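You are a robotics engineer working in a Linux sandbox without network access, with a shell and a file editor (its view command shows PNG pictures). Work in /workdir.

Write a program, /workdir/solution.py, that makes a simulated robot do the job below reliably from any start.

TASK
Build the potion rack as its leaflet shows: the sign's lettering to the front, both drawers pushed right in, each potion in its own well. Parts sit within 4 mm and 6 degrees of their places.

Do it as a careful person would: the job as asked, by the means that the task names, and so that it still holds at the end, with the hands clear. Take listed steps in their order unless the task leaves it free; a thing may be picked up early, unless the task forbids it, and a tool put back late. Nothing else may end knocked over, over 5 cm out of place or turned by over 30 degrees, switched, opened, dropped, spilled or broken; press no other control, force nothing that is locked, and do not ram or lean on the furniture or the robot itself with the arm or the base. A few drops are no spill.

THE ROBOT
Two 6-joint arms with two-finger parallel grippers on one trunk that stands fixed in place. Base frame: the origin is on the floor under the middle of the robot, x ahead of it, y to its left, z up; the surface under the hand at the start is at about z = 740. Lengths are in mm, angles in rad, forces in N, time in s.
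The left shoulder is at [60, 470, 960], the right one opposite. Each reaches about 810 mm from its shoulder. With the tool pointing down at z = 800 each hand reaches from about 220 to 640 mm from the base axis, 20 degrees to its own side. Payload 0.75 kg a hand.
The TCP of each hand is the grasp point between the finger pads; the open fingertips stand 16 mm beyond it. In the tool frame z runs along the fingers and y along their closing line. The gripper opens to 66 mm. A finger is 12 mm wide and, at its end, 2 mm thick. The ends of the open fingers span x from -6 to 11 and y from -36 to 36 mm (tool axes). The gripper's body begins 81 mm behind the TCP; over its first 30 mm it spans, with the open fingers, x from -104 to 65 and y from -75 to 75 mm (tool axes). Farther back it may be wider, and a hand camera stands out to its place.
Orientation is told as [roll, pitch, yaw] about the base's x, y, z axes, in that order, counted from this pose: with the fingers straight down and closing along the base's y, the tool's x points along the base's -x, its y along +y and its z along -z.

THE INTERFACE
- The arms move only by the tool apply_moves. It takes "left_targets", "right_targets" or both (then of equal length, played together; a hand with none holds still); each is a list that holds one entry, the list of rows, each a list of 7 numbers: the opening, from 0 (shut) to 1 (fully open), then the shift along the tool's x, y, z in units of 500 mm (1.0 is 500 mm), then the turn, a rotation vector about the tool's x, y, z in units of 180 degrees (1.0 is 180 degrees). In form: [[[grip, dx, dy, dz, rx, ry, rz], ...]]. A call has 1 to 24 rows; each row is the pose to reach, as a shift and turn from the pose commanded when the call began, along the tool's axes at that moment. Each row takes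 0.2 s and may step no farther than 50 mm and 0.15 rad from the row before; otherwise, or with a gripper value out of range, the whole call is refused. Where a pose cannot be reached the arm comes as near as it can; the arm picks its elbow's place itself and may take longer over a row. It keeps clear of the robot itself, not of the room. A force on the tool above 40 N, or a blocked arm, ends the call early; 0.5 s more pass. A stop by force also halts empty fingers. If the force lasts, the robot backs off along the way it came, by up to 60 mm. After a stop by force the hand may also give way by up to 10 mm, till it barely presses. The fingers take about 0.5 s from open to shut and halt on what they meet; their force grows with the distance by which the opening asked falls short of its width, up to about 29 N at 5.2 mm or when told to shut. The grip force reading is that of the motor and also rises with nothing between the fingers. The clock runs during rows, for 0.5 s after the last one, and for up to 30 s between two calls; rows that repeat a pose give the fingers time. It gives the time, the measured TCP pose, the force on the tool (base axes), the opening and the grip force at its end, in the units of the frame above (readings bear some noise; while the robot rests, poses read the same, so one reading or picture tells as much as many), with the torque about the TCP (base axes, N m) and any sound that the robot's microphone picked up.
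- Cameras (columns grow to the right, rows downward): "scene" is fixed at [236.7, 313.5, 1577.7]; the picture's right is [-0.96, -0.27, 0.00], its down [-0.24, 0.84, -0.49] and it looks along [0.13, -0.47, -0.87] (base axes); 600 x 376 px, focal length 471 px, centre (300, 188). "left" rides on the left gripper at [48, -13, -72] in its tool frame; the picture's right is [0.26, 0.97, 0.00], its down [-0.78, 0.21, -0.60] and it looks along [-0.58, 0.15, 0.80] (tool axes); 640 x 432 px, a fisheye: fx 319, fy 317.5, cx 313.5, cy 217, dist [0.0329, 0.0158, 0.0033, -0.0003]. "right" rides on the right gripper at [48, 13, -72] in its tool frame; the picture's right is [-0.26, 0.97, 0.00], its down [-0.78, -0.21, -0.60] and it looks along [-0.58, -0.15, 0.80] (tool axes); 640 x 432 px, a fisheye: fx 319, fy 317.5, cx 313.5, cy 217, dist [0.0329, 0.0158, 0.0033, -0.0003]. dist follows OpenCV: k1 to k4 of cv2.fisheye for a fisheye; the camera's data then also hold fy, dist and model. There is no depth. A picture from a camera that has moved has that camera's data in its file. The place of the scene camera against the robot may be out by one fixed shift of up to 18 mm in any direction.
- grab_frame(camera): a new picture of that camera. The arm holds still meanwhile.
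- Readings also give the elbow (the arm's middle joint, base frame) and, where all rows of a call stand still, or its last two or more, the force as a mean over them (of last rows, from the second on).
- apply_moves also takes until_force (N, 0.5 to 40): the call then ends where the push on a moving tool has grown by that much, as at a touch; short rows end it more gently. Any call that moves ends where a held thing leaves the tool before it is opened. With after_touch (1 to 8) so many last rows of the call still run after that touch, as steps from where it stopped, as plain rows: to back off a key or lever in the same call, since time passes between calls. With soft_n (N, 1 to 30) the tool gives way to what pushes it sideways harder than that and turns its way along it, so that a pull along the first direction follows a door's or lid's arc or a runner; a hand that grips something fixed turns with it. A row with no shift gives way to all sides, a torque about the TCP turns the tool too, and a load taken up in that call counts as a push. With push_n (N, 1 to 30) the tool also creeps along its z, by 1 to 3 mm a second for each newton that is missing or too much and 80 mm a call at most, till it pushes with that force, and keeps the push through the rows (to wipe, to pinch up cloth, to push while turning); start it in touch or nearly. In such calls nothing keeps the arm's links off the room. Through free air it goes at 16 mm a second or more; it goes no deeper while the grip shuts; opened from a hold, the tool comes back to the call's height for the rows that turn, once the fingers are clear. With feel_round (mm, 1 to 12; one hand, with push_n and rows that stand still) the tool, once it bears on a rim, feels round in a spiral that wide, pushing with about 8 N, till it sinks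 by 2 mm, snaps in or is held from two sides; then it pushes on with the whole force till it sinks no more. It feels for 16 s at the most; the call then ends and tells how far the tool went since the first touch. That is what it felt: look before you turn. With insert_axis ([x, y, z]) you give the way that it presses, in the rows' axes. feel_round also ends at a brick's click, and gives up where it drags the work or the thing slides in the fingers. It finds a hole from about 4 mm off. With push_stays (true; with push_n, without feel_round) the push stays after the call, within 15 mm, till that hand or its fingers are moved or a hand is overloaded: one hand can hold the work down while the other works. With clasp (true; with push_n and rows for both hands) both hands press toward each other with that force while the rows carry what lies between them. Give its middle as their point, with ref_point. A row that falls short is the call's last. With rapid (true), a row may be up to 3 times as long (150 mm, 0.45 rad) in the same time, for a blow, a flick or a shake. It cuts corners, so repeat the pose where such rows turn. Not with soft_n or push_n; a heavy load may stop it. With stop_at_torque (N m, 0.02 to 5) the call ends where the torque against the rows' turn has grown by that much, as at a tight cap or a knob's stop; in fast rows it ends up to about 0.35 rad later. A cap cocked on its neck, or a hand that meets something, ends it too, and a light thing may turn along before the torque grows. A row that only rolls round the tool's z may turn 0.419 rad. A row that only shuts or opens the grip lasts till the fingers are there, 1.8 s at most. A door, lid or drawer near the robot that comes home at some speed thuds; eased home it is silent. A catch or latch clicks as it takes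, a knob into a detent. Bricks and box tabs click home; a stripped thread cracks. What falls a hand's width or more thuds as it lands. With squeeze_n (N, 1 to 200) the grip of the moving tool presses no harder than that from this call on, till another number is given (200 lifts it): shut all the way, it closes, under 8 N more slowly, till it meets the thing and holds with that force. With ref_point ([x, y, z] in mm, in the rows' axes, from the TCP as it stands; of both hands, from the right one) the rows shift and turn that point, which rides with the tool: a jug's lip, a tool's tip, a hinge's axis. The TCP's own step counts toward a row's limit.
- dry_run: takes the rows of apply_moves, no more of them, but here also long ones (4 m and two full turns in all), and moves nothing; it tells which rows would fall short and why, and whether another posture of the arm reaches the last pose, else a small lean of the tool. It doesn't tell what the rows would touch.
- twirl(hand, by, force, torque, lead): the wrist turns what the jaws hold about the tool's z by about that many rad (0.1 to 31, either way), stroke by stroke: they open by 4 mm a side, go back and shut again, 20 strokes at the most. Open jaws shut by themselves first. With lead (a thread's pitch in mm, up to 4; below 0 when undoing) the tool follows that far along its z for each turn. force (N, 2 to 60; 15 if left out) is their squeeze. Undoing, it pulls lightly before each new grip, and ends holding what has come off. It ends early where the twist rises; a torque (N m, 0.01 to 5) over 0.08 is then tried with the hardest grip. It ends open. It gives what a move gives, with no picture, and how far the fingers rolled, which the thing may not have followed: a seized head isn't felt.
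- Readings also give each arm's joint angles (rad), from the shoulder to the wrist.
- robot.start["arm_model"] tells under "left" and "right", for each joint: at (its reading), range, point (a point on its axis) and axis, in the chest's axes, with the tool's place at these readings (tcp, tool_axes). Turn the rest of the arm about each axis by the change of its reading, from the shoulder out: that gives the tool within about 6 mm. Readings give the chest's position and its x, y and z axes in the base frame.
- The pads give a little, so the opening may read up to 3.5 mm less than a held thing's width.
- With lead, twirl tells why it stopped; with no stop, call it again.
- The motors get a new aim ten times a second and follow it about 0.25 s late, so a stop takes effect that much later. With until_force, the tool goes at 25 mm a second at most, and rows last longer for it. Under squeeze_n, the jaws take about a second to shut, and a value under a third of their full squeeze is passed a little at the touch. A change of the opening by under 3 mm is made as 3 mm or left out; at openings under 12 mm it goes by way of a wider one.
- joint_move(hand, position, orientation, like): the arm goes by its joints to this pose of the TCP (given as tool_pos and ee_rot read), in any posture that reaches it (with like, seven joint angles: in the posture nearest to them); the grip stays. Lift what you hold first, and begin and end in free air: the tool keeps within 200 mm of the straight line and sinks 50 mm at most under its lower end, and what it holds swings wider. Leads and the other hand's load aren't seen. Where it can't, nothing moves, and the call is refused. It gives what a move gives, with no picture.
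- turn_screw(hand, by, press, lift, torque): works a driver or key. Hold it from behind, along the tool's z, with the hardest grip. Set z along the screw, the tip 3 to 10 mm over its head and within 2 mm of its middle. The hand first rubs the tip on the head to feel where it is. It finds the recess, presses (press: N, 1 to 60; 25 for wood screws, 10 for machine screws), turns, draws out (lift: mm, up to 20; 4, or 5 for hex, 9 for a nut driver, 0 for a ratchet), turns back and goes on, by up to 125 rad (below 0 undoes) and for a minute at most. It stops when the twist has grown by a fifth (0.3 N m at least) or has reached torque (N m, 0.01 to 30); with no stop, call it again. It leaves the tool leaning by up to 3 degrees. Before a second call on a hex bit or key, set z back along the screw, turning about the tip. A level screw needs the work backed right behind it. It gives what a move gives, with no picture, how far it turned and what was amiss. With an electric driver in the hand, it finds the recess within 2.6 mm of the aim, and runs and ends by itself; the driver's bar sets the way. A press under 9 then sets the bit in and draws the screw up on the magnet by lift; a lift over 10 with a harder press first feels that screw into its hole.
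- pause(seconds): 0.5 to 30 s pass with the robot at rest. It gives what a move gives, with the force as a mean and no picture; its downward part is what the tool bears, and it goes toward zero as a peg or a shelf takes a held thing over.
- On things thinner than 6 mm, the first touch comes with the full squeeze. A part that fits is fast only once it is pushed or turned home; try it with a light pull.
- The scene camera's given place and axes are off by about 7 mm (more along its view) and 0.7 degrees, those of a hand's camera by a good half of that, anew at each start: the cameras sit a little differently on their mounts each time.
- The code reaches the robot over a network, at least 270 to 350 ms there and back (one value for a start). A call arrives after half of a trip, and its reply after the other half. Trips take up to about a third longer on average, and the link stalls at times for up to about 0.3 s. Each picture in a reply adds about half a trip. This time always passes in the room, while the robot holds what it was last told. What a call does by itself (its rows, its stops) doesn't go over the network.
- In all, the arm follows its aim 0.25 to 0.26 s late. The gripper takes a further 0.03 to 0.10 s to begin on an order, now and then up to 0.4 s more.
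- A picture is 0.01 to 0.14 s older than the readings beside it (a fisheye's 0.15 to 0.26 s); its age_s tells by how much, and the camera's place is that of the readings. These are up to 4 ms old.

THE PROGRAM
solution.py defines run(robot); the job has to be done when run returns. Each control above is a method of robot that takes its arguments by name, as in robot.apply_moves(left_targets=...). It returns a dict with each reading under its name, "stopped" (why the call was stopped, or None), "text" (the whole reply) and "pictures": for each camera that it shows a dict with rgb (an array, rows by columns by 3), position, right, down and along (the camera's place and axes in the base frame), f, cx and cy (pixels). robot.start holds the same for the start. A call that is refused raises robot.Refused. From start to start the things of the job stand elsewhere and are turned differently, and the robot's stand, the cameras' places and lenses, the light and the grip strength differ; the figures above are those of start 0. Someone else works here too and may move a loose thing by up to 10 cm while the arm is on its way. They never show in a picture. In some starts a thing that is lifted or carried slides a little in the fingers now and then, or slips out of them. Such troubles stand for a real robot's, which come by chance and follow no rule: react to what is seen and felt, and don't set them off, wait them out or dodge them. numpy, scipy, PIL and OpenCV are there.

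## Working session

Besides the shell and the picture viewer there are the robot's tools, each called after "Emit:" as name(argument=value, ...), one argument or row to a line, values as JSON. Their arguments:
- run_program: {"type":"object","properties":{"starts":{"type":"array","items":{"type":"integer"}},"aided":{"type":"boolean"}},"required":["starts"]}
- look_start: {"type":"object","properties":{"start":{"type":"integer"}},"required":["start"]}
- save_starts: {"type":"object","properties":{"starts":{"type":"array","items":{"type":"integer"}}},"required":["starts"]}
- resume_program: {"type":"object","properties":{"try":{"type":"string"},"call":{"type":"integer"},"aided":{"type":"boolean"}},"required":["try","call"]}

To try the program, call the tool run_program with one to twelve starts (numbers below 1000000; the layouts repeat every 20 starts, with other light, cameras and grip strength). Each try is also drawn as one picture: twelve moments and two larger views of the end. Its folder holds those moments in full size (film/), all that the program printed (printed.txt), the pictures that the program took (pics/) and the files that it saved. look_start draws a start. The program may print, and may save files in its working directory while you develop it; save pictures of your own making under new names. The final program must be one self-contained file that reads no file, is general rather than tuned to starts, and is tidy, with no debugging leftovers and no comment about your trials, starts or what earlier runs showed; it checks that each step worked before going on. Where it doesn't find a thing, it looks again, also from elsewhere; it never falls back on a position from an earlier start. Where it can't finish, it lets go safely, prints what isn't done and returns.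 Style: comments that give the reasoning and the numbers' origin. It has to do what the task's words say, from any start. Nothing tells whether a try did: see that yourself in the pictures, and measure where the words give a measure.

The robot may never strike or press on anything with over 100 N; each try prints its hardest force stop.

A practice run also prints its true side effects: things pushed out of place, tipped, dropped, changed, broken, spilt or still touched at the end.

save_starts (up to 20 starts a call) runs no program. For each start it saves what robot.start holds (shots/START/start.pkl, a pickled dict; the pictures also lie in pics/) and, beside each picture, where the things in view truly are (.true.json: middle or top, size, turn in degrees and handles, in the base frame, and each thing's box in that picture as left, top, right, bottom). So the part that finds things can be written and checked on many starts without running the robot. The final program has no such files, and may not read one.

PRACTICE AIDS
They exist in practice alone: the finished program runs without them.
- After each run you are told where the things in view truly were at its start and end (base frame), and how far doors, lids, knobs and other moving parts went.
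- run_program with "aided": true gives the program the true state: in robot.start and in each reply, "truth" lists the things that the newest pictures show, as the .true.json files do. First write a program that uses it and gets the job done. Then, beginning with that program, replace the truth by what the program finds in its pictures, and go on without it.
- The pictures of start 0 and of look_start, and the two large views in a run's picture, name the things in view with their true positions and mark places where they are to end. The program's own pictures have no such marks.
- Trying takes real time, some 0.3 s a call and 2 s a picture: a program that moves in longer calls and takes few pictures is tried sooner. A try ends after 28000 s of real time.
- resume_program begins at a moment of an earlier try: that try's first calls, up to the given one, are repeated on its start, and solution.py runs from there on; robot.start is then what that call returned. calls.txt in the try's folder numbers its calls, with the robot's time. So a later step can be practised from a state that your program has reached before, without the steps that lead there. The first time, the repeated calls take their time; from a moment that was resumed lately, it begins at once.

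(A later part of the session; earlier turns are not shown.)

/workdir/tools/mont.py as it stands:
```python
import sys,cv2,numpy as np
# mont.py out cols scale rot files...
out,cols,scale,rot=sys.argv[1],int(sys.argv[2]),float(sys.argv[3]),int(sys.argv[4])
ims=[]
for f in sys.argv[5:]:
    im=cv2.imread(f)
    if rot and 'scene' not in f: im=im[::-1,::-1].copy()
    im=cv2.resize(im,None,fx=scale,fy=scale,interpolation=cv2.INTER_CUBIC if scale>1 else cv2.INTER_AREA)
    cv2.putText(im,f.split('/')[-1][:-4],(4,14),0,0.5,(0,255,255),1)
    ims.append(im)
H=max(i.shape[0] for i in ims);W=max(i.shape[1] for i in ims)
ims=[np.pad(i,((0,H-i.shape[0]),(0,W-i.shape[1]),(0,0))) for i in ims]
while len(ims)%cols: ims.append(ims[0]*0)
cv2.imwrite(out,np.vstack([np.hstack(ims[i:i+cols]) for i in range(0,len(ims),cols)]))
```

```bash
cd /workdir && cat src/l_stock.py src/m_job.py exp/dev.py
```

```text
from k_seat import *

# ----------------------------------------------------------------------------
# Taking stock: at the start, and after every mishap
# ----------------------------------------------------------------------------

# Points in the plinth's frame and the directions from which to look at them. The first two show the two
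# groups of parts, and with the rest the views take in the whole board and the bench beside it.
ROUND = (((0, 200, 30), (0.5, 0, -1)), ((-10, -220, 0), (0.5, 0, -1)), ((-100, -60, 0), (0, 0, -1)),
         ((-10, -220, 0), (0.2, 0.6, -1)), ((60, -120, 0), (0.2, 0.3, -1)), ((-80, -360, 0), (0, 0, -1)),
         ((-100, 100, 0), (0, 0, -1)), ((0, 200, 30), (0.3, -0.6, -1)), ((60, 120, 0), (0.2, -0.3, -1)), ((-40, 360, 0), (0, 0, -1)))


def go_to_see(bench, arms, target, direction, distance=320):
    """Brings the best placed of these hands to a view of the target. Gives that arm, or None if none can."""
    options = [(*viewpoint(bench, arm, target, direction, distance), arm) for arm in arms if not arm.held]
    _, tool, arm = min(options, key=lambda option: option[0])
    if tool is None:
        return None
    park(bench, bench.other(arm))
    arm.opening = OPENING
    travel(bench, arm, tool)
    return arm


def find_rack(bench):
    """Anchors the frame on the plinth and tells each arm where it stands against it. Gives the two views."""
    views = []
    for arm in bench.arms[::-1]:
        picture, elsewhere = bench.robot.start["pictures"][arm.name], [(0, 0), (-60, -120), (-60, 120), (60, -200), (60, 200)]
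        bench.calibrate_camera(arm, picture)
        seen = None if arm.aim_is_exact else see_plinth(arm, bench.view(arm, picture))  # once it has moved, that picture is stale
        while seen is None:
            if not elsewhere:
                raise Stuck(f"the {arm.name} hand's camera doesn't find the plinth")
            if go_to_see(bench, [arm], apply(bench.plinth.pose, (*elsewhere.pop(0), 0)), (0.4, 0, -1), 360):
                picture = bench.picture(arm)
                seen = see_plinth(arm, bench.view(arm, picture))
        if not views:
            bench.plinth.local = shift(*seen[:2, 3], BOARD_LEVEL) @ turn(EZ, np.arctan2(seen[1, 0], seen[0, 0]) / DEG)
        arm.error.unanchor(bench.plinth.pose[:3, 3])
        arm.error.learn(arm.q, bench.plinth.pose @ inv(seen) @ arm.hand.pose, spread(3, 0.5))
        views.append(bench.look(arm, picture=picture))
    return views


def seek(bench, search, part, tumbled, reach):
    """Tries the part's last pose and the rails, and then the bench within reach (mm) of where it was."""
    area = bench.plinth.pose[:2, 3] + np.array([(-230, -460), (190, 460)])
    likely = [(bench.board.pose @ shift(x, y) @ turn(EZ, yaw + half), 1)
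              for name, x, y, yaw, _ in RAILS for half in (0, 180) if name == part.name]
    if part.drift is not None:
        middle = apply(part.pose, part.shape.middle)[:2]
        area = np.clip(middle + [[-reach], [reach]], *area)
        likely = [(part.pose, 4)] + [(where, lean) for where, lean in likely if within(area, where[:2, 3])]
    elif search.find(part, likely):
        return True
    rests = [np.eye(4)] + TUMBLES[part.kind] * tumbled
    leans = [0] + [12] * tumbled  # a fallen part may lie across a rail or another part
    return search.find(part, likely + [guess for lean in leans for guess in search.suggestions(part.name, area, rests, lean)])


def find_missing(bench, views=()):
    """Looks from ever more places until all parts are known: round where a part was, then all over the bench."""
    views, first_time = list(views), not bench.parts
    sights = [(apply(part.pose, part.shape.middle), direction) for part in bench.missing[:1] if not first_time
              for direction in ((0.3, 0, -1), (0.4, 0.6, -1), (0.4, -0.6, -1))]
    sights += [(apply(bench.plinth.pose, target), direction) for target, direction in ROUND]
    for count, (target, direction) in enumerate(sights, 1):
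        arm = go_to_see(bench, bench.arms, target, direction)
        views = views[-4:] + ([bench.look(arm)] if arm else [])
        if arm and count >= 2:
            search = Search(views, bench.board, [body for body in bench.things[1:] if body.parent is None])
            for part in list(bench.missing):
                if seek(bench, search, part, not first_time or count > 4, 170 if count <= 3 else 1000):
                    bench.missing.remove(part)
                    bench.parts.append(part)
            if not bench.missing:
                return
    raise Mishap("can't find the " + " and the ".join(part.name for part in bench.missing))


def get_clear(bench, arm):
    """Draws a hand that is close to things away from them, by whichever way leaves it the most room."""
    if room_at(bench, arm, arm.q) < 10:
        back, options = -arm.hand.pose[:3, 2], []
        for direction in (EZ, back, unit(EZ + back), -EX) if arm.held else (back, unit(EZ + back), EZ):
            goal = shift(*40 * direction) @ arm.hand.pose
            if arm.kinematics.stretch(arm.kinematics.tool(arm.error.joints_for(goal))) < 602:
                options.append((sum(min(room_at(bench, arm, q), 10) for q in arm.line(goal, 6)) - len(options), goal))
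        if options:
            arm.trim[:] = 0
            arm.move(max(options, key=lambda option: option[0])[1], 8)


def take_stock(bench):
    """Finds out what the hands still hold, gets them clear, and finds again whatever isn't where it was."""
    for arm in bench.arms:
        part = arm.held
        if part:
            arm.grip(0)
            if not arm.grasp.fits(arm.width):
                print(f"the {part.name} has slipped out")
                arm.held, part.doubtful = None, True
                part.lay(shift(z=BOARD_LEVEL - apply(part.pose, part.shape.corners)[:, 2].min()) @ part.pose, 5, 5)
        get_clear(bench, arm)
        if arm.held:
            part.doubt = 9 * part.drift
            sight(bench, arm, part)
            has_slid(arm)
    for part in [part for part in bench.parts if part.doubtful and part.parent is None]:
        bench.lose(part)
    if bench.missing:
        find_missing(bench)
from l_stock import *

# ----------------------------------------------------------------------------
# The job
# ----------------------------------------------------------------------------


def sits(part, place):
    """Well inside the task's 4 mm and 6 degrees, which leaves room for the pictures' error."""
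    relative = inv(place.plinth.pose @ place.local) @ part.pose
    off = np.linalg.norm(apply(relative, part.shape.middle) - part.shape.middle)
    turned = min(apart(twin, relative)[1] for twin in symmetries_of(part.name))
    if part.kind == "potion":
        turned = np.arccos(min(relative[2, 2], 1)) / DEG
    return off < 2.8 and turned < 4.5


def in_bay(part, place):
    off = to_twist(inv(place.pose) @ part.pose)
    return part.kind == "drawer" and (np.abs(off + (25, 0, 0, 0, 0, 0)) < (30, 6, 3, 0.1, 0.1, 0.2)).all()


def settle_in(part, place):
    """From now on the part counts as built in."""
    part.relabel(min(symmetries_of(part.name), key=lambda twin: apart(part.pose @ twin, place.pose)[1]))
    place.part, part.place = part, place
    part.keep_to_place()


def advance(bench, places):
    """Takes the next step toward filling one of these open places: the one that is easiest to fill."""
    held = [arm.held for arm in bench.arms if arm.held]
    pairs = [(part, place) for place in places for part in held or bench.parts if part.name == place.name and not part.place]
    for part, place in pairs * (not held):
        if sits(part, place):
            return settle_in(part, place)
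        if in_bay(part, place):
            return push_drawer(bench, part, place)
    options = [(route, part, place) for part, place in pairs if (route := plan_route(bench, part, place))]
    if not options:
        raise Stuck(f"there is no way to bring the {places[0].title} to its place")
    route, part, place = min(options, key=lambda option: option[0].flaw)
    arm = route.first.arm
    if not held:
        pick_up(bench, part, route.first)
        if has_slid(arm):
            return
    if route.seat:
        seat(bench, part, route.seat, place)
    elif route.taker:
        hand_over(bench, part, arm, route.taker, route.meeting)
    else:
        put_down(bench, arm, route.spot)


def inspect(bench, places):
    """Measures the finished rack afresh from two sides. Gives the places whose parts don't sit."""
    views, faulty = [], []
    for side in 1, -1:
        arm = go_to_see(bench, bench.arms, apply(bench.plinth.pose, (-10, 0, 80)), (1, 0.6 * side, -1), 270)
        views += [bench.look(arm)] if arm else []
    for place in places:
        part = place.part
        part.doubt = spread(2, 2, shift(*part.shape.middle))
        fit = Fit(views, bench.things, [part]).run()
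        part.doubtful = fit.misses(part, 0.35, 20)
        if part.doubtful or not sits(part, place):
            faulty.append(place)
        else:
            part.keep_to_place()
    return faulty


def build(bench, steps):
    """Works through the leaflet's steps. After a mishap it takes stock and goes on from what it finds."""
    everywhere, tries = sum(steps, []), collections.Counter()
    find_missing(bench, find_rack(bench))
    while True:
        places = next(filter(None, ([place for place in step if not place.part] for step in steps)), [])
        # A part takes up to five turns of this loop when all goes well; twenty leave room for several mishaps.
        tries[tuple(places)] += 1
        if tries[tuple(places)] > (20 if places else 4):
            raise Stuck("too many tries")
        try:
            take_stock(bench)
            if places:
                advance(bench, places)
                continue
            faulty = inspect(bench, everywhere)
        except Mishap as mishap:
            print(mishap)
            continue
        for place in faulty:
            place.part.place = place.part = None
        if any(place.name in ("side", "divider", "tread") for place in faulty):
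            raise Stuck("a part with others built round it isn't seen to sit")
        if not faulty:
            return


def withdraw(bench):
    """Sets down whatever is still held where it was taken from, and takes the hands away."""
    for arm in bench.arms:
        try:
            get_clear(bench, arm)
            if arm.held:
                put_down(bench, arm, arm.held.origin)
            park(bench, arm)
        except Mishap as mishap:
            print(mishap)


def run(robot):
    bench = Bench(robot)
    steps = leaflet_steps(bench.plinth)
    try:
        build(bench, steps)
    except (Stuck, Mishap) as reason:
        print("giving up:", reason)
    withdraw(bench)
    undone = [place.title for step in steps for place in step if not place.part]
    print("not in place: " + ", ".join(undone) if undone else "the rack is built")
import pickle, time, traceback, builtins, sys, os
np.set_printoptions(precision=1,suppress=True,linewidth=200)
LOG=open('log.txt','w')
def log(*a): builtins.print(*a,file=LOG,flush=True)
def print(*a): builtins.print(f'[{DEV["calls"]}]',*a);log(f'[{DEV["calls"]}] !!',*a)
def P(x,y,z,r=0,p=0,w=0): return shift(x,y,z)@turn(EZ,w)@turn(EY,p)@turn(EX,r)@pose(axes=FINGERS_DOWN)
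def tw(T): t=to_twist(T);return np.r_[t[:3],t[3:]/DEG]
def overlay(view,edges,scale=1.5):
    im=cv2.resize(np.clip(view.rgb[...,::-1],0,255).astype('u1'),None,fx=scale,fy=scale,interpolation=cv2.INTER_CUBIC)
    if edges is not None and len(edges.owner):
        off=edges.offsets();pl,w,_=edges.match(off,0.8)
        for p,ww in zip(edges.pixels+off[:,None]*edges.across,w):
            cv2.circle(im,tuple(((p+.5)*scale*16-8).astype(int)),16,(255,255,0) if ww>0.45 else (255,0,255),-1,cv2.LINE_AA,4)
    return im[::-1,::-1].copy() if view.bend is not None else im
DEV=dict(n=0,calls=0,truth=None,fit=None,P=None,seen={})
KIND={'stepped side':'side','drawer divider':'divider','bottle tread':'tread','herb drawer':'drawer','potions sign':'sign'}
def truthpose(t): return shift(t['centre'][0],t['centre'][1],t['foot_top_z'][0])@turn(EZ,t['yaw']+90)
def _truth(T):
    DEV['truth']=T
    for t in T:
        if t['name']=='potion rack plinth': DEV['P']=truthpose(t)
class Spy:
    def __init__(s,robot): s.robot=robot;s.start=robot.start;s.Refused=robot.Refused;_truth(robot.start.get('truth') or [])
    def __getattr__(s,name):
        def call(**k):
            try: r=getattr(s.robot,name)(**k)
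            except s.Refused as e: print('REFUSED',name,e);raise
            DEV['calls']+=1;DEV['reply']=r
            if r.get('truth'): _truth(r['truth'])
            if 'out of reach' in r.get('text',''): log('   SHORT',[l for l in r['text'].split('\n') if 'out of reach' in l])
            if r.get('stopped'): log('   STOPPED',DEV['calls'],r['stopped'])
            for l in r.get('text','').split('\n'):
                if 'sound' in l.lower() or 'heard' in l.lower(): log('   SOUND',DEV['calls'],l)
            return r
        return call
def after(cls,name,fn):
    old=getattr(cls,name)
    def new(self,*a,**k):
        r=old(self,*a,**k);fn(self,r,*a,**k);return r
    setattr(cls,name,new)
def announce(name,fn):
    old=globals()[name]
    def new(*a,**k):
        log(f'[{DEV["calls"]}] {name}',fn(*a,**k));return old(*a,**k)
    globals()[name]=new
def _note(self,r,reply):
    q=np.delete(reply[self.name+'_joint angles'],2)
    if np.abs(q-self.q).max()>0.05: print('POSTURE DIFFERS',q.tolist(),self.q.round(3).tolist())
after(Arm,'note',_note)
_keep=Bench.keep
def keep(self,arm,fit):
    DEV['fit']=fit
    for e in fit.edges: cv2.imwrite(f'fit{DEV["calls"]:04d}.jpg',overlay(e.view,e),[cv2.IMWRITE_JPEG_QUALITY,85])
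    DEV['before']=arm.error.true_pose(arm.q);DEV['raw']={p:p.pose for p in self.parts};_keep(self,arm,fit)
Bench.keep=keep
def terr(b,part):
    T=[t for t in DEV['truth'] or [] if KIND.get(t['name'],t['name'])==part.name]
    if not T or DEV['P'] is None: return ''
    c=apply(DEV['P']@inv(b.plinth.pose)@part.pose,part.shape.middle);t=min(T,key=lambda t:np.linalg.norm(t['centre']-c));return f' err{c-t["centre"]}'
def _look(self,ok,arm,part=None,picture=None):
    f=DEV['fit'];S=lambda *p:'%d,%.2f'%f.support(*p)
    s=f'   look{DEV["calls"]} {arm.name[0]} marks={S(*self.landmarks)} hand{tw(inv(DEV["before"])@arm.hand.pose)}'
    if part:
        s+=f' {part.name}={S(part)}'
        if part.parent is arm.hand: s+=f' w={arm.width} slid{np.array(apart(arm.grasp.tool,inv(part.local)))}'
        s+=f' at{tw(inv(self.plinth.pose)@part.pose)}'+terr(self,part)
    log(s,*[f'{p.name}:{S(p)}' for p in self.parts if p is not part and f.misses(p,0.5,15)],*['DOUBT:'+p.name for p in self.parts if p.doubtful])
after(Bench,'look',_look)
after(Seating,'lean',lambda self,r,*a,**k:log(f'      lean{DEV["calls"]} cmd{self.command} now{self.displacement} F{self.arm.force} depth {self.depth(self.displacement):.1f}'))
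after(Seating,'run',lambda self,r:(log if r else print)('    seating',self.place.title,'->',r,self.displacement))
_sweep=Seating.sweep
def sweep(self,*a): log('    sweep',a,self.displacement);return _sweep(self,*a)
Seating.sweep=sweep
def desc(h,where=None):
    g=h.grasp;s=f"{h.arm.name[0].upper()} {h.flaw:.1f} p{g.pinch.round()}"
    if where is not None:
        T=where@h.twin@g.tool;s+=f" z{(T[:3,2]*10).round()} cam{(T[:3,0]*10).round()} str{h.arm.kinematics.stretch(T):.0f}"
    return s.replace('. ',' ').replace('.]',']').replace('  ',' ')
announce('pick_up',lambda b,p,h:f'{p.name} {desc(h,p.pose)}')
announce('seat',lambda b,p,h,pl:f'{pl.title} {desc(h,pl.pose)} pivot{h.way.pivot} entry{h.way.entry}')
announce('hand_over',lambda b,p,g,t,m:f'{p.name} {m[:3,3]} {desc(t,m)}')
announce('put_down',lambda b,a,s:tw(s))
announce('push_drawer',lambda b,d,pl:pl.title)
announce('find_missing',lambda b,v=():[p.name for p in b.missing])
announce('settle_in',lambda p,pl:f'{pl.title} {tw(inv(pl.plinth.pose@pl.local)@p.pose)}')
announce('inspect',lambda b,pl:'')
_seek=seek
def seek(b,s,p,*a):
    t=time.time();r=_seek(b,s,p,*a);log(f'   seek {p.name} {a} {r} {tw(inv(b.plinth.pose)@p.pose) if r else ""}{terr(b,p) if r else ""} {time.time()-t:.0f}s');return r
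seek.__name__='seek'
_sits=sits
def sits(p,pl):
    r=_sits(p,pl);o=tw(inv(pl.plinth.pose@pl.local)@p.pose)
    if np.abs(o[:3]).max()<15: log('   sits',pl.title,r,o,'%d,%.2f'%DEV['last'].support(p))
    return r
after(Fit,'run',lambda self,r,**k:DEV.update(last=self))
class Pk(pickle.Pickler):
    def persistent_id(s,o):
        if isinstance(o,Spy): return ('robot',0)
        if isinstance(o,Shape):
            for k,v in {**SHAPES,**FINGER_SHAPES}.items():
                if v is o: return ('shape',k)
    def reducer_override(s,o):
        if isinstance(o,type) and o.__module__==Bench.__module__ and o.__name__ in globals(): return eval,('__import__("builtins").CLASSES["%s"]'%o.__name__,)
        return NotImplemented
builtins.CLASSES=globals()
def checkpoint(b):
    with open(f'state{DEV["calls"]}.pkl','wb') as f: Pk(f).dump((b,DEV['calls'],DEV['P']))
def restore(robot,path):
    class Up(pickle.Unpickler):
        def persistent_load(s,p): return robot if p[0]=='robot' else {**SHAPES,**FINGER_SHAPES}[p[1]]
    b,DEV['calls'],DEV['P']=Up(open(path,'rb')).load()
    steps=leaflet_steps(b.plinth);places={p.title:p for s in steps for p in s}
    for p in b.parts:
        if p.place: p.place=places[p.place.title];p.place.part=p
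    return b,steps
_stock=take_stock
def take_stock(b):
    if DEV.get('ck')!=DEV['calls']: checkpoint(b);DEV['ck']=DEV['calls'];log('== checkpoint',DEV['calls'])
    return _stock(b)
RESUME=None
_run=run
def run(robot):
    global Bench,leaflet_steps,find_rack,find_missing
    t0=time.time();robot=Spy(robot)
    try:
        if RESUME:
            b,steps=restore(robot,RESUME);fm=find_missing
            find_rack=lambda b:'skip';find_missing=lambda b,v=():None if v=='skip' else fm(b,v)
            HOOK(b,steps) if 'HOOK' in globals() else None
            try: build(b,steps)
            except (Stuck,Mishap) as e: print('giving up',e)
            withdraw(b)
        else: _run(robot)
    except Exception: print(traceback.format_exc()[-1500:])
    print('real %.0f s'%(time.time()-t0))
```

```bash
cd /workdir && ls runs/023_start11 | head -30; sed -n 1,75p runs/023_start11/log.txt | cut -c1-260; sed -n 10,50p runs/023_start11/calls.txt | cut -c1-200
```

```text
calls.txt
film
film.png
fit0000.jpg
fit0005.jpg
fit0008.jpg
fit0011.jpg
fit0015.jpg
fit0022.jpg
fit0026.jpg
fit0034.jpg
fit0038.jpg
fit0047.jpg
fit0049.jpg
fit0052.jpg
fit0055.jpg
fit0057.jpg
fit0063.jpg
fit0067.jpg
fit0069.jpg
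fit0077.jpg
fit0080.jpg
fit0084.jpg
fit0087.jpg
fit0089.jpg
fit0094.jpg
fit0097.jpg
fit0099.jpg
fit0103.jpg
fit0110.jpg
   look0 r marks=454,0.95 hand[ 0.2 -0.1  0.5 -0.  -0.1 -0. ]
   look0 l marks=342,0.94 hand[ 0.  -0.1 -0.4 -0.   0.  -0. ]
[0] find_missing ['red potion', 'yellow potion', 'green potion', 'blue potion', 'drawer', 'drawer', 'side', 'side', 'divider', 'sign', 'tread', 'tread']
   look5 l marks=206,0.91 hand[-0.2  0.7 -0.3 -0.  -0.1 -0. ]
   look8 r marks=225,0.95 hand[ 1.8  1.   1.1 -0.1 -0.3 -0.1]
   seek red potion (False, 170) True [ -97.5 -260.1    0.     0.5   -0.5  134.1] err[ 0.6 -1.3  0. ] 2s
   seek yellow potion (False, 170) True [ -99.9 -135.5    0.3   -0.5   -0.2 -145.4] err[ 0.2 -0.4  0.3] 2s
   seek green potion (False, 170) True [-110.8 -180.2    0.2   -0.4    0.5   34.3] err[0.4 0.  0.2] 1s
   seek blue potion (False, 170) True [-125.  -304.    -0.     0.6   -1.   118.2] err[ 0.  -1.4 -0. ] 2s
   seek drawer (False, 170) True [  -5.7 -171.4    0.2   -0.2   -0.7   10. ] err[-0.4 -0.4  0.2] 3s
   seek drawer (False, 170) True [  -5.8 -269.2    0.4   -0.2   -0.7  -15.1] err[-0.5 -0.9  0.4] 2s
   seek side (False, 170) True [ 30.3 244.5  -0.3   0.1  -0.3 -89.9] err[-0.1  0.7 -0.3] 1s
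   seek side (False, 170) True [ 30.3 244.5  -0.2   0.2  -0.3 -89.9] err[-0.2  0.7 -0.2] 1s
   seek divider (False, 170) True [ 60.2 148.   -0.2  -0.2   0.1   0. ] err[0.2 0.1 0.3] 0s
   seek sign (False, 170) True [  93.  -222.6    0.5   -0.3    0.9   -0.1] err[ 0.3 -0.5  0.5] 0s
   seek tread (False, 170) True [-52.3 237.2  -0.    0.1  -0.2 171. ] err[-0.3  0.2 -0. ] 3s
   seek tread (False, 170) True [-128.3  225.3   -0.1    0.1    0.1    0.1] err[-0.2  0.3 -0.1] 2s
== checkpoint 8
[8] pick_up side L 2.4 p[-22  0 38] z[ 0 -3 -10] cam[ 0 -10  3] str456
   look11 l marks=52,0.73 hand[-2.5  2.5 -0.6  0.  -0.3  0. ] side=62,0.93 at[ 30.  244.5  -0.4   0.2  -0.1 -90.1] err[-0.3  0.4 -0.4]
   look15 l marks=41,0.76 hand[-0.6  0.3 -0.7  0.   0.   0.1] side=79,0.98 at[ 29.9 244.4  -0.4   0.2  -0.1 -90. ] err[-0.3  0.3 -0.4]
   STOPPED 18 stopped in row 2 (left hand): the force on the tool passed its limit at 43 N (the readings are from after the stop); the commanded pose is now the measured one
[18] !! the left arm stopped short: stopped in row 2 (left hand): the force on the tool passed its limit at 43 N (the readings are from after the stop); the commanded pose is now the measured one
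== checkpoint 18
[19] pick_up side L 2.3 p[-22  0 38] z[ 0 -3 -10] cam[ 0 -10  3] str457
   look22 l marks=51,0.76 hand[ 0.2 -0.2  0.  -0.   0.  -0.1] side=73,0.95 at[ 30.  244.5  -0.5   0.2  -0.  -90.1] err[-0.3  0.3 -0.5]
   look26 l marks=40,0.75 hand[-0.4 -0.1 -0.   0.  -0.1  0.1] side=78,0.98 at[ 30.  244.5  -0.4   0.2  -0.  -90. ] err[-0.2  0.3 -0.4]
   STOPPED 30 stopped in row 7 (left hand): the force on the tool passed its limit at 40 N (the readings are from after the stop); the commanded pose is now the measured one
[30] !! the left arm stopped short: stopped in row 7 (left hand): the force on the tool passed its limit at 40 N (the readings are from after the stop); the commanded pose is now the measured one
== checkpoint 30
[31] pick_up side L 2.3 p[-22  0 38] z[ 0 -3 -10] cam[ 0 -10  3] str457
   look34 l marks=52,0.77 hand[ 0.2 -0.2 -0.1 -0.   0.1 -0. ] side=74,0.94 at[ 29.9 244.5  -0.4   0.2   0.  -90. ] err[-0.3  0.2 -0.4]
   look38 l marks=42,0.74 hand[-0.2  0.  -0.1 -0.  -0.1  0. ] side=84,0.97 at[ 29.9 244.5  -0.4   0.2   0.  -90. ] err[-0.3  0.3 -0.4]
[44] !! the fingers missed the side
== checkpoint 44
[45] pick_up side L 2.3 p[-22  0 38] z[ 0 -3 -10] cam[ 0 -10  3] str457
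   look47 l marks=52,0.77 hand[ 0.5 -1.5 -0.1  0.1 -0.   0.1] side=71,1.00 at[ 31.1 244.6   0.8   5.6  -5.4 -89.7] err[0.2 0.4 0.2] side:32,0.11 DOUBT:side
[47] !! things have moved, so the grasp of the side has to be planned anew
== checkpoint 47
[47] find_missing ['side']
   look49 l marks=340,0.96 hand[-0.5  0.5 -0.8 -0.  -0.3  0.3]
   look52 r marks=130,0.81 hand[-1.8 -0.5  0.6  0.1 -0.3  0.5]
   seek side (True, 170) True [ 90.8 256.2   0.5   4.3   4.   89.6] err[0.3 1.  0.1] 5s
[52] pick_up side L 0.8 p[-22  0 38] z[ 1 -9 -5] cam[ 1 5 -9] str403
   look55 l marks=88,0.99 hand[-5.7  3.6 -0.5 -0.4 -1.5  0.6] side=47,0.91 at[ 30.9 244.9   0.6   5.4  -5.1 -89.8] err[0.4 0.6 0.1]
   look57 l marks=76,0.99 hand[-0.3  0.2 -0.  -0.   0.   0. ] side=79,0.95 at[ 30.8 244.8   0.5   5.4  -5.  -89.8] err[ 0.3  0.5 -0. ]
   look63 l marks=87,0.95 hand[ 0.2  0.   0.1  0.  -0.1 -0. ] side=22,0.82 w=7.0 slid[0.7 0.5] at[ 28.1 244.1  34.7   5.3  -5.5 -90.1] err[0.2 0.3 0.1]
[63] seat left side L 0.7 p[-22  0 38] z[ 9 0 -5] cam[-5 -0 -9] str507 pivot[-36.   0.   0.] entry[ 3.5  1.8 14.   3.  -7.   0. ]
   look67 l marks=145,0.95 hand[-1.8  1.2  3.8 -0.8 -0.1  0.1] side=53,0.89 w=6.8 slid[0.9 0.9] at[12.8 67.6 45.   3.1 -7.2  0.4] err[0.5 0.3 0.2]
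   look69 l marks=184,1.00 hand[ 0.2  0.4 -0.1  0.  -0.1  0. ] side=53,0.81 w=6.8 slid[0.9 0.8] at[ 8.  68.3 27.6  2.7 -6.8 -0. ] err[1.3 0.4 0.9]
      lean74 cmd[ 3.5  1.8 14.   3.  -7.   0. ] now[ 3.   1.1 11.8  2.7 -6.8 -0.2] F[0.  0.8 0.8] depth 2.2
    sweep (array([-0., -1., -0.]), 3, 3) [ 3.   1.1 11.8  2.7 -6.8 -0.2]
      lean75 cmd[ 3.5 -0.2 11.8  3.  -7.   0. ] now[ 2.5  1.2  6.9  3.2 -6.5 -0.4] F[-2.   3.   2.2] depth 7.1
    sweep (array([-1., -0., -0.]), 0, np.float64(10.530854038360323)) [ 2.5  1.2  6.9  3.2 -6.5 -0.4]
      lean76 cmd[ 1.5 -0.2  6.9  3.  -7.   0. ] now[ 2.4  1.1  3.4  3.1 -6.5 -0.4] F[0.4 3.5 2.6] depth 10.6
   look77 l marks=158,1.00 hand[-0.3 -0.2 -0.1 -0.  -0.   0. ] side=35,0.71 w=6.8 slid[1.  0.7] at[ 8.6 66.6 13.3  3.1 -6.5 -0.4] err[ 1.4  0.2 -0.3]
      lean78 cmd[ 1.5 -0.2  2.3  0.   0.   0. ] now[ 2.6 -0.5 -1.3  0.8 -0.5 -0.4] F[-5.3  3.1  9.7] depth 15.3
      lean79 cmd[0. 0. 0. 0. 0. 0.] now[ 2.9 -0.6 -1.3  0.6 -0.5 -0.3] F[-1.9  0.7 10.6] depth 15.3
   look80 l marks=166,1.00 hand[-0.   0.7 -0.5  0.1 -0.  -0. ] side=17,0.71 w=7.0 slid[0.8 0.5] at[ 8.2 66.   5.2  0.6 -0.3 -0.3] err[ 0.7  0.1 -0.8]
      lean81 cmd[ 2.2  0.2 -1.   0.6 -0.3 -0.3] now[ 2.4  0.2 -0.9  0.6 -0.3 -0.4] F[-4.5  6.2  6.3] depth 14.9
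    seating left side -> True [ 2.4  0.2 -0.9  0.6 -0.3 -0.4]
   look84 l marks=223,0.99 hand[ 0.7  0.1  0.  -0.1  0.   0.1] side=93,0.94 at[ 6.1 65.8  5.8  0.2  0.4  0. ] err[-0.4 -0.4 -0.2]
== checkpoint 84
   sits left side True [ 0.1 -0.2 -0.2  0.2  0.4  0. ] 93,0.94
[84] settle_in left side [ 0.1 -0.2 -0.2  0.2  0.4  0. ]
[84] pick_up side L 0.2 p[22 0 76] z[-1 -7 -7] cam[-1 7 -7] str502
   look87 l marks=151,0.97 hand[ 0.3  0.9 -1.7  0.  -0.1 -0.1] side=54,0.98 at[ 89.4 256.1   0.4   5.1   5.1  89.9] err[ 0.6  0.1 -0.2]
   look89 l marks=135,0.96 hand[-0.1  0.2  0.3  0.1 -0.   0. ] side=67,0.97 at[ 89.3 256.1   0.4   5.1   5.2  89.8] err[ 0.6  0.2 -0.2]
   look94 l marks=159,0.96 hand[ 0.1  0.1 -0.2  0.  -0.1  0. ] side=19,1.00 w=7.0 slid[0.8 0.6] at[ 88.1 257.   32.9   5.5   5.   89.7] err[0.6 0.6 1.3]
[94] hand_over side [420.  -49.1 884.8] R 0.0 p[-22  0 38] z[ 0 6 -8] cam[-0 8 6] str462
   look97 l marks=163,0.98 hand[ 1.2  0.2 -0.7 -0.1 -0.  -0. ] side=41,1.00 w=6.8 slid[1.  0.5] at[-30.4  10.9 131.1   6.5  -5.9  87.8] err[0.  0.6 1.3]
   look99 r marks=213,0.99 hand[-0.7  1.4  0.2  0.5  0.1  0.3] side=85,0.95 at[-30.7  10.7 128.6   6.7  -5.6  87.9] err[ 0.1 -0.5  0.8]
   look103 r marks=189,0.99 hand[ 0.4  0.2 -0.2  0.  -0.   0. ] side=92,0.90 at[-31.   11.5 127.1   7.   -5.7  87.8] err[ 0.1 -0.1  0.3]
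   look110 r marks=165,0.99 hand[-0.2 -0.7  0.1  0.  -0.  -0. ] side=61,0.95 w=7.0 slid[1.2 0.3] at[-31.3  11.  126.2   6.9  -5.5  88. ] err[-0.2 -0.3  0.4]
== checkpoint 111
10 55.0 s apply_moves
11 55.4 s grab_frame
12 57.4 s apply_moves
13 58.6 s apply_moves
14 59.9 s apply_moves
15 60.3 s grab_frame
16 62.0 s apply_moves
17 63.3 s apply_moves
18 64.5 s apply_moves
19 67.0 s apply_moves
20 73.6 s joint_move
21 75.1 s apply_moves
22 75.5 s grab_frame
23 77.3 s apply_moves
24 78.6 s apply_moves
25 79.9 s apply_moves
26 80.2 s grab_frame
27 82.0 s apply_moves
28 83.2 s apply_moves
29 84.5 s apply_moves
30 86.8 s apply_moves
31 89.1 s apply_moves
32 95.6 s joint_move
33 97.1 s apply_moves
34 97.5 s grab_frame
35 99.4 s apply_moves
36 100.9 s apply_moves
37 102.4 s apply_moves
38 102.8 s grab_frame
39 104.7 s apply_moves
40 106.1 s apply_moves
41 107.4 s apply_moves
42 109.3 s apply_moves
43 110.7 s apply_moves
44 113.2 s apply_moves
45 115.5 s apply_moves
46 123.2 s apply_moves
47 123.5 s grab_frame
48 129.1 s apply_moves
49 129.4 s grab_frame
50 134.0 s apply_moves
```

```bash
cd /workdir && ls runs/023_start11/film; ./py tools/mont.py tmp/m.png 2 0.8 0 runs/023_start11/fit0011.jpg runs/023_start11/fit0015.jpg runs/023_start11/fit0047.jpg runs/023_start11/fit0049.jpg
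```

```text
00_0s.png
01_74s.png
02_101s.png
03_167s.png
04_238s.png
05_298s.png
06_415s.png
07_518s.png
08_712s.png
09_994s.png
10_1105s.png
11_1240s.png
```

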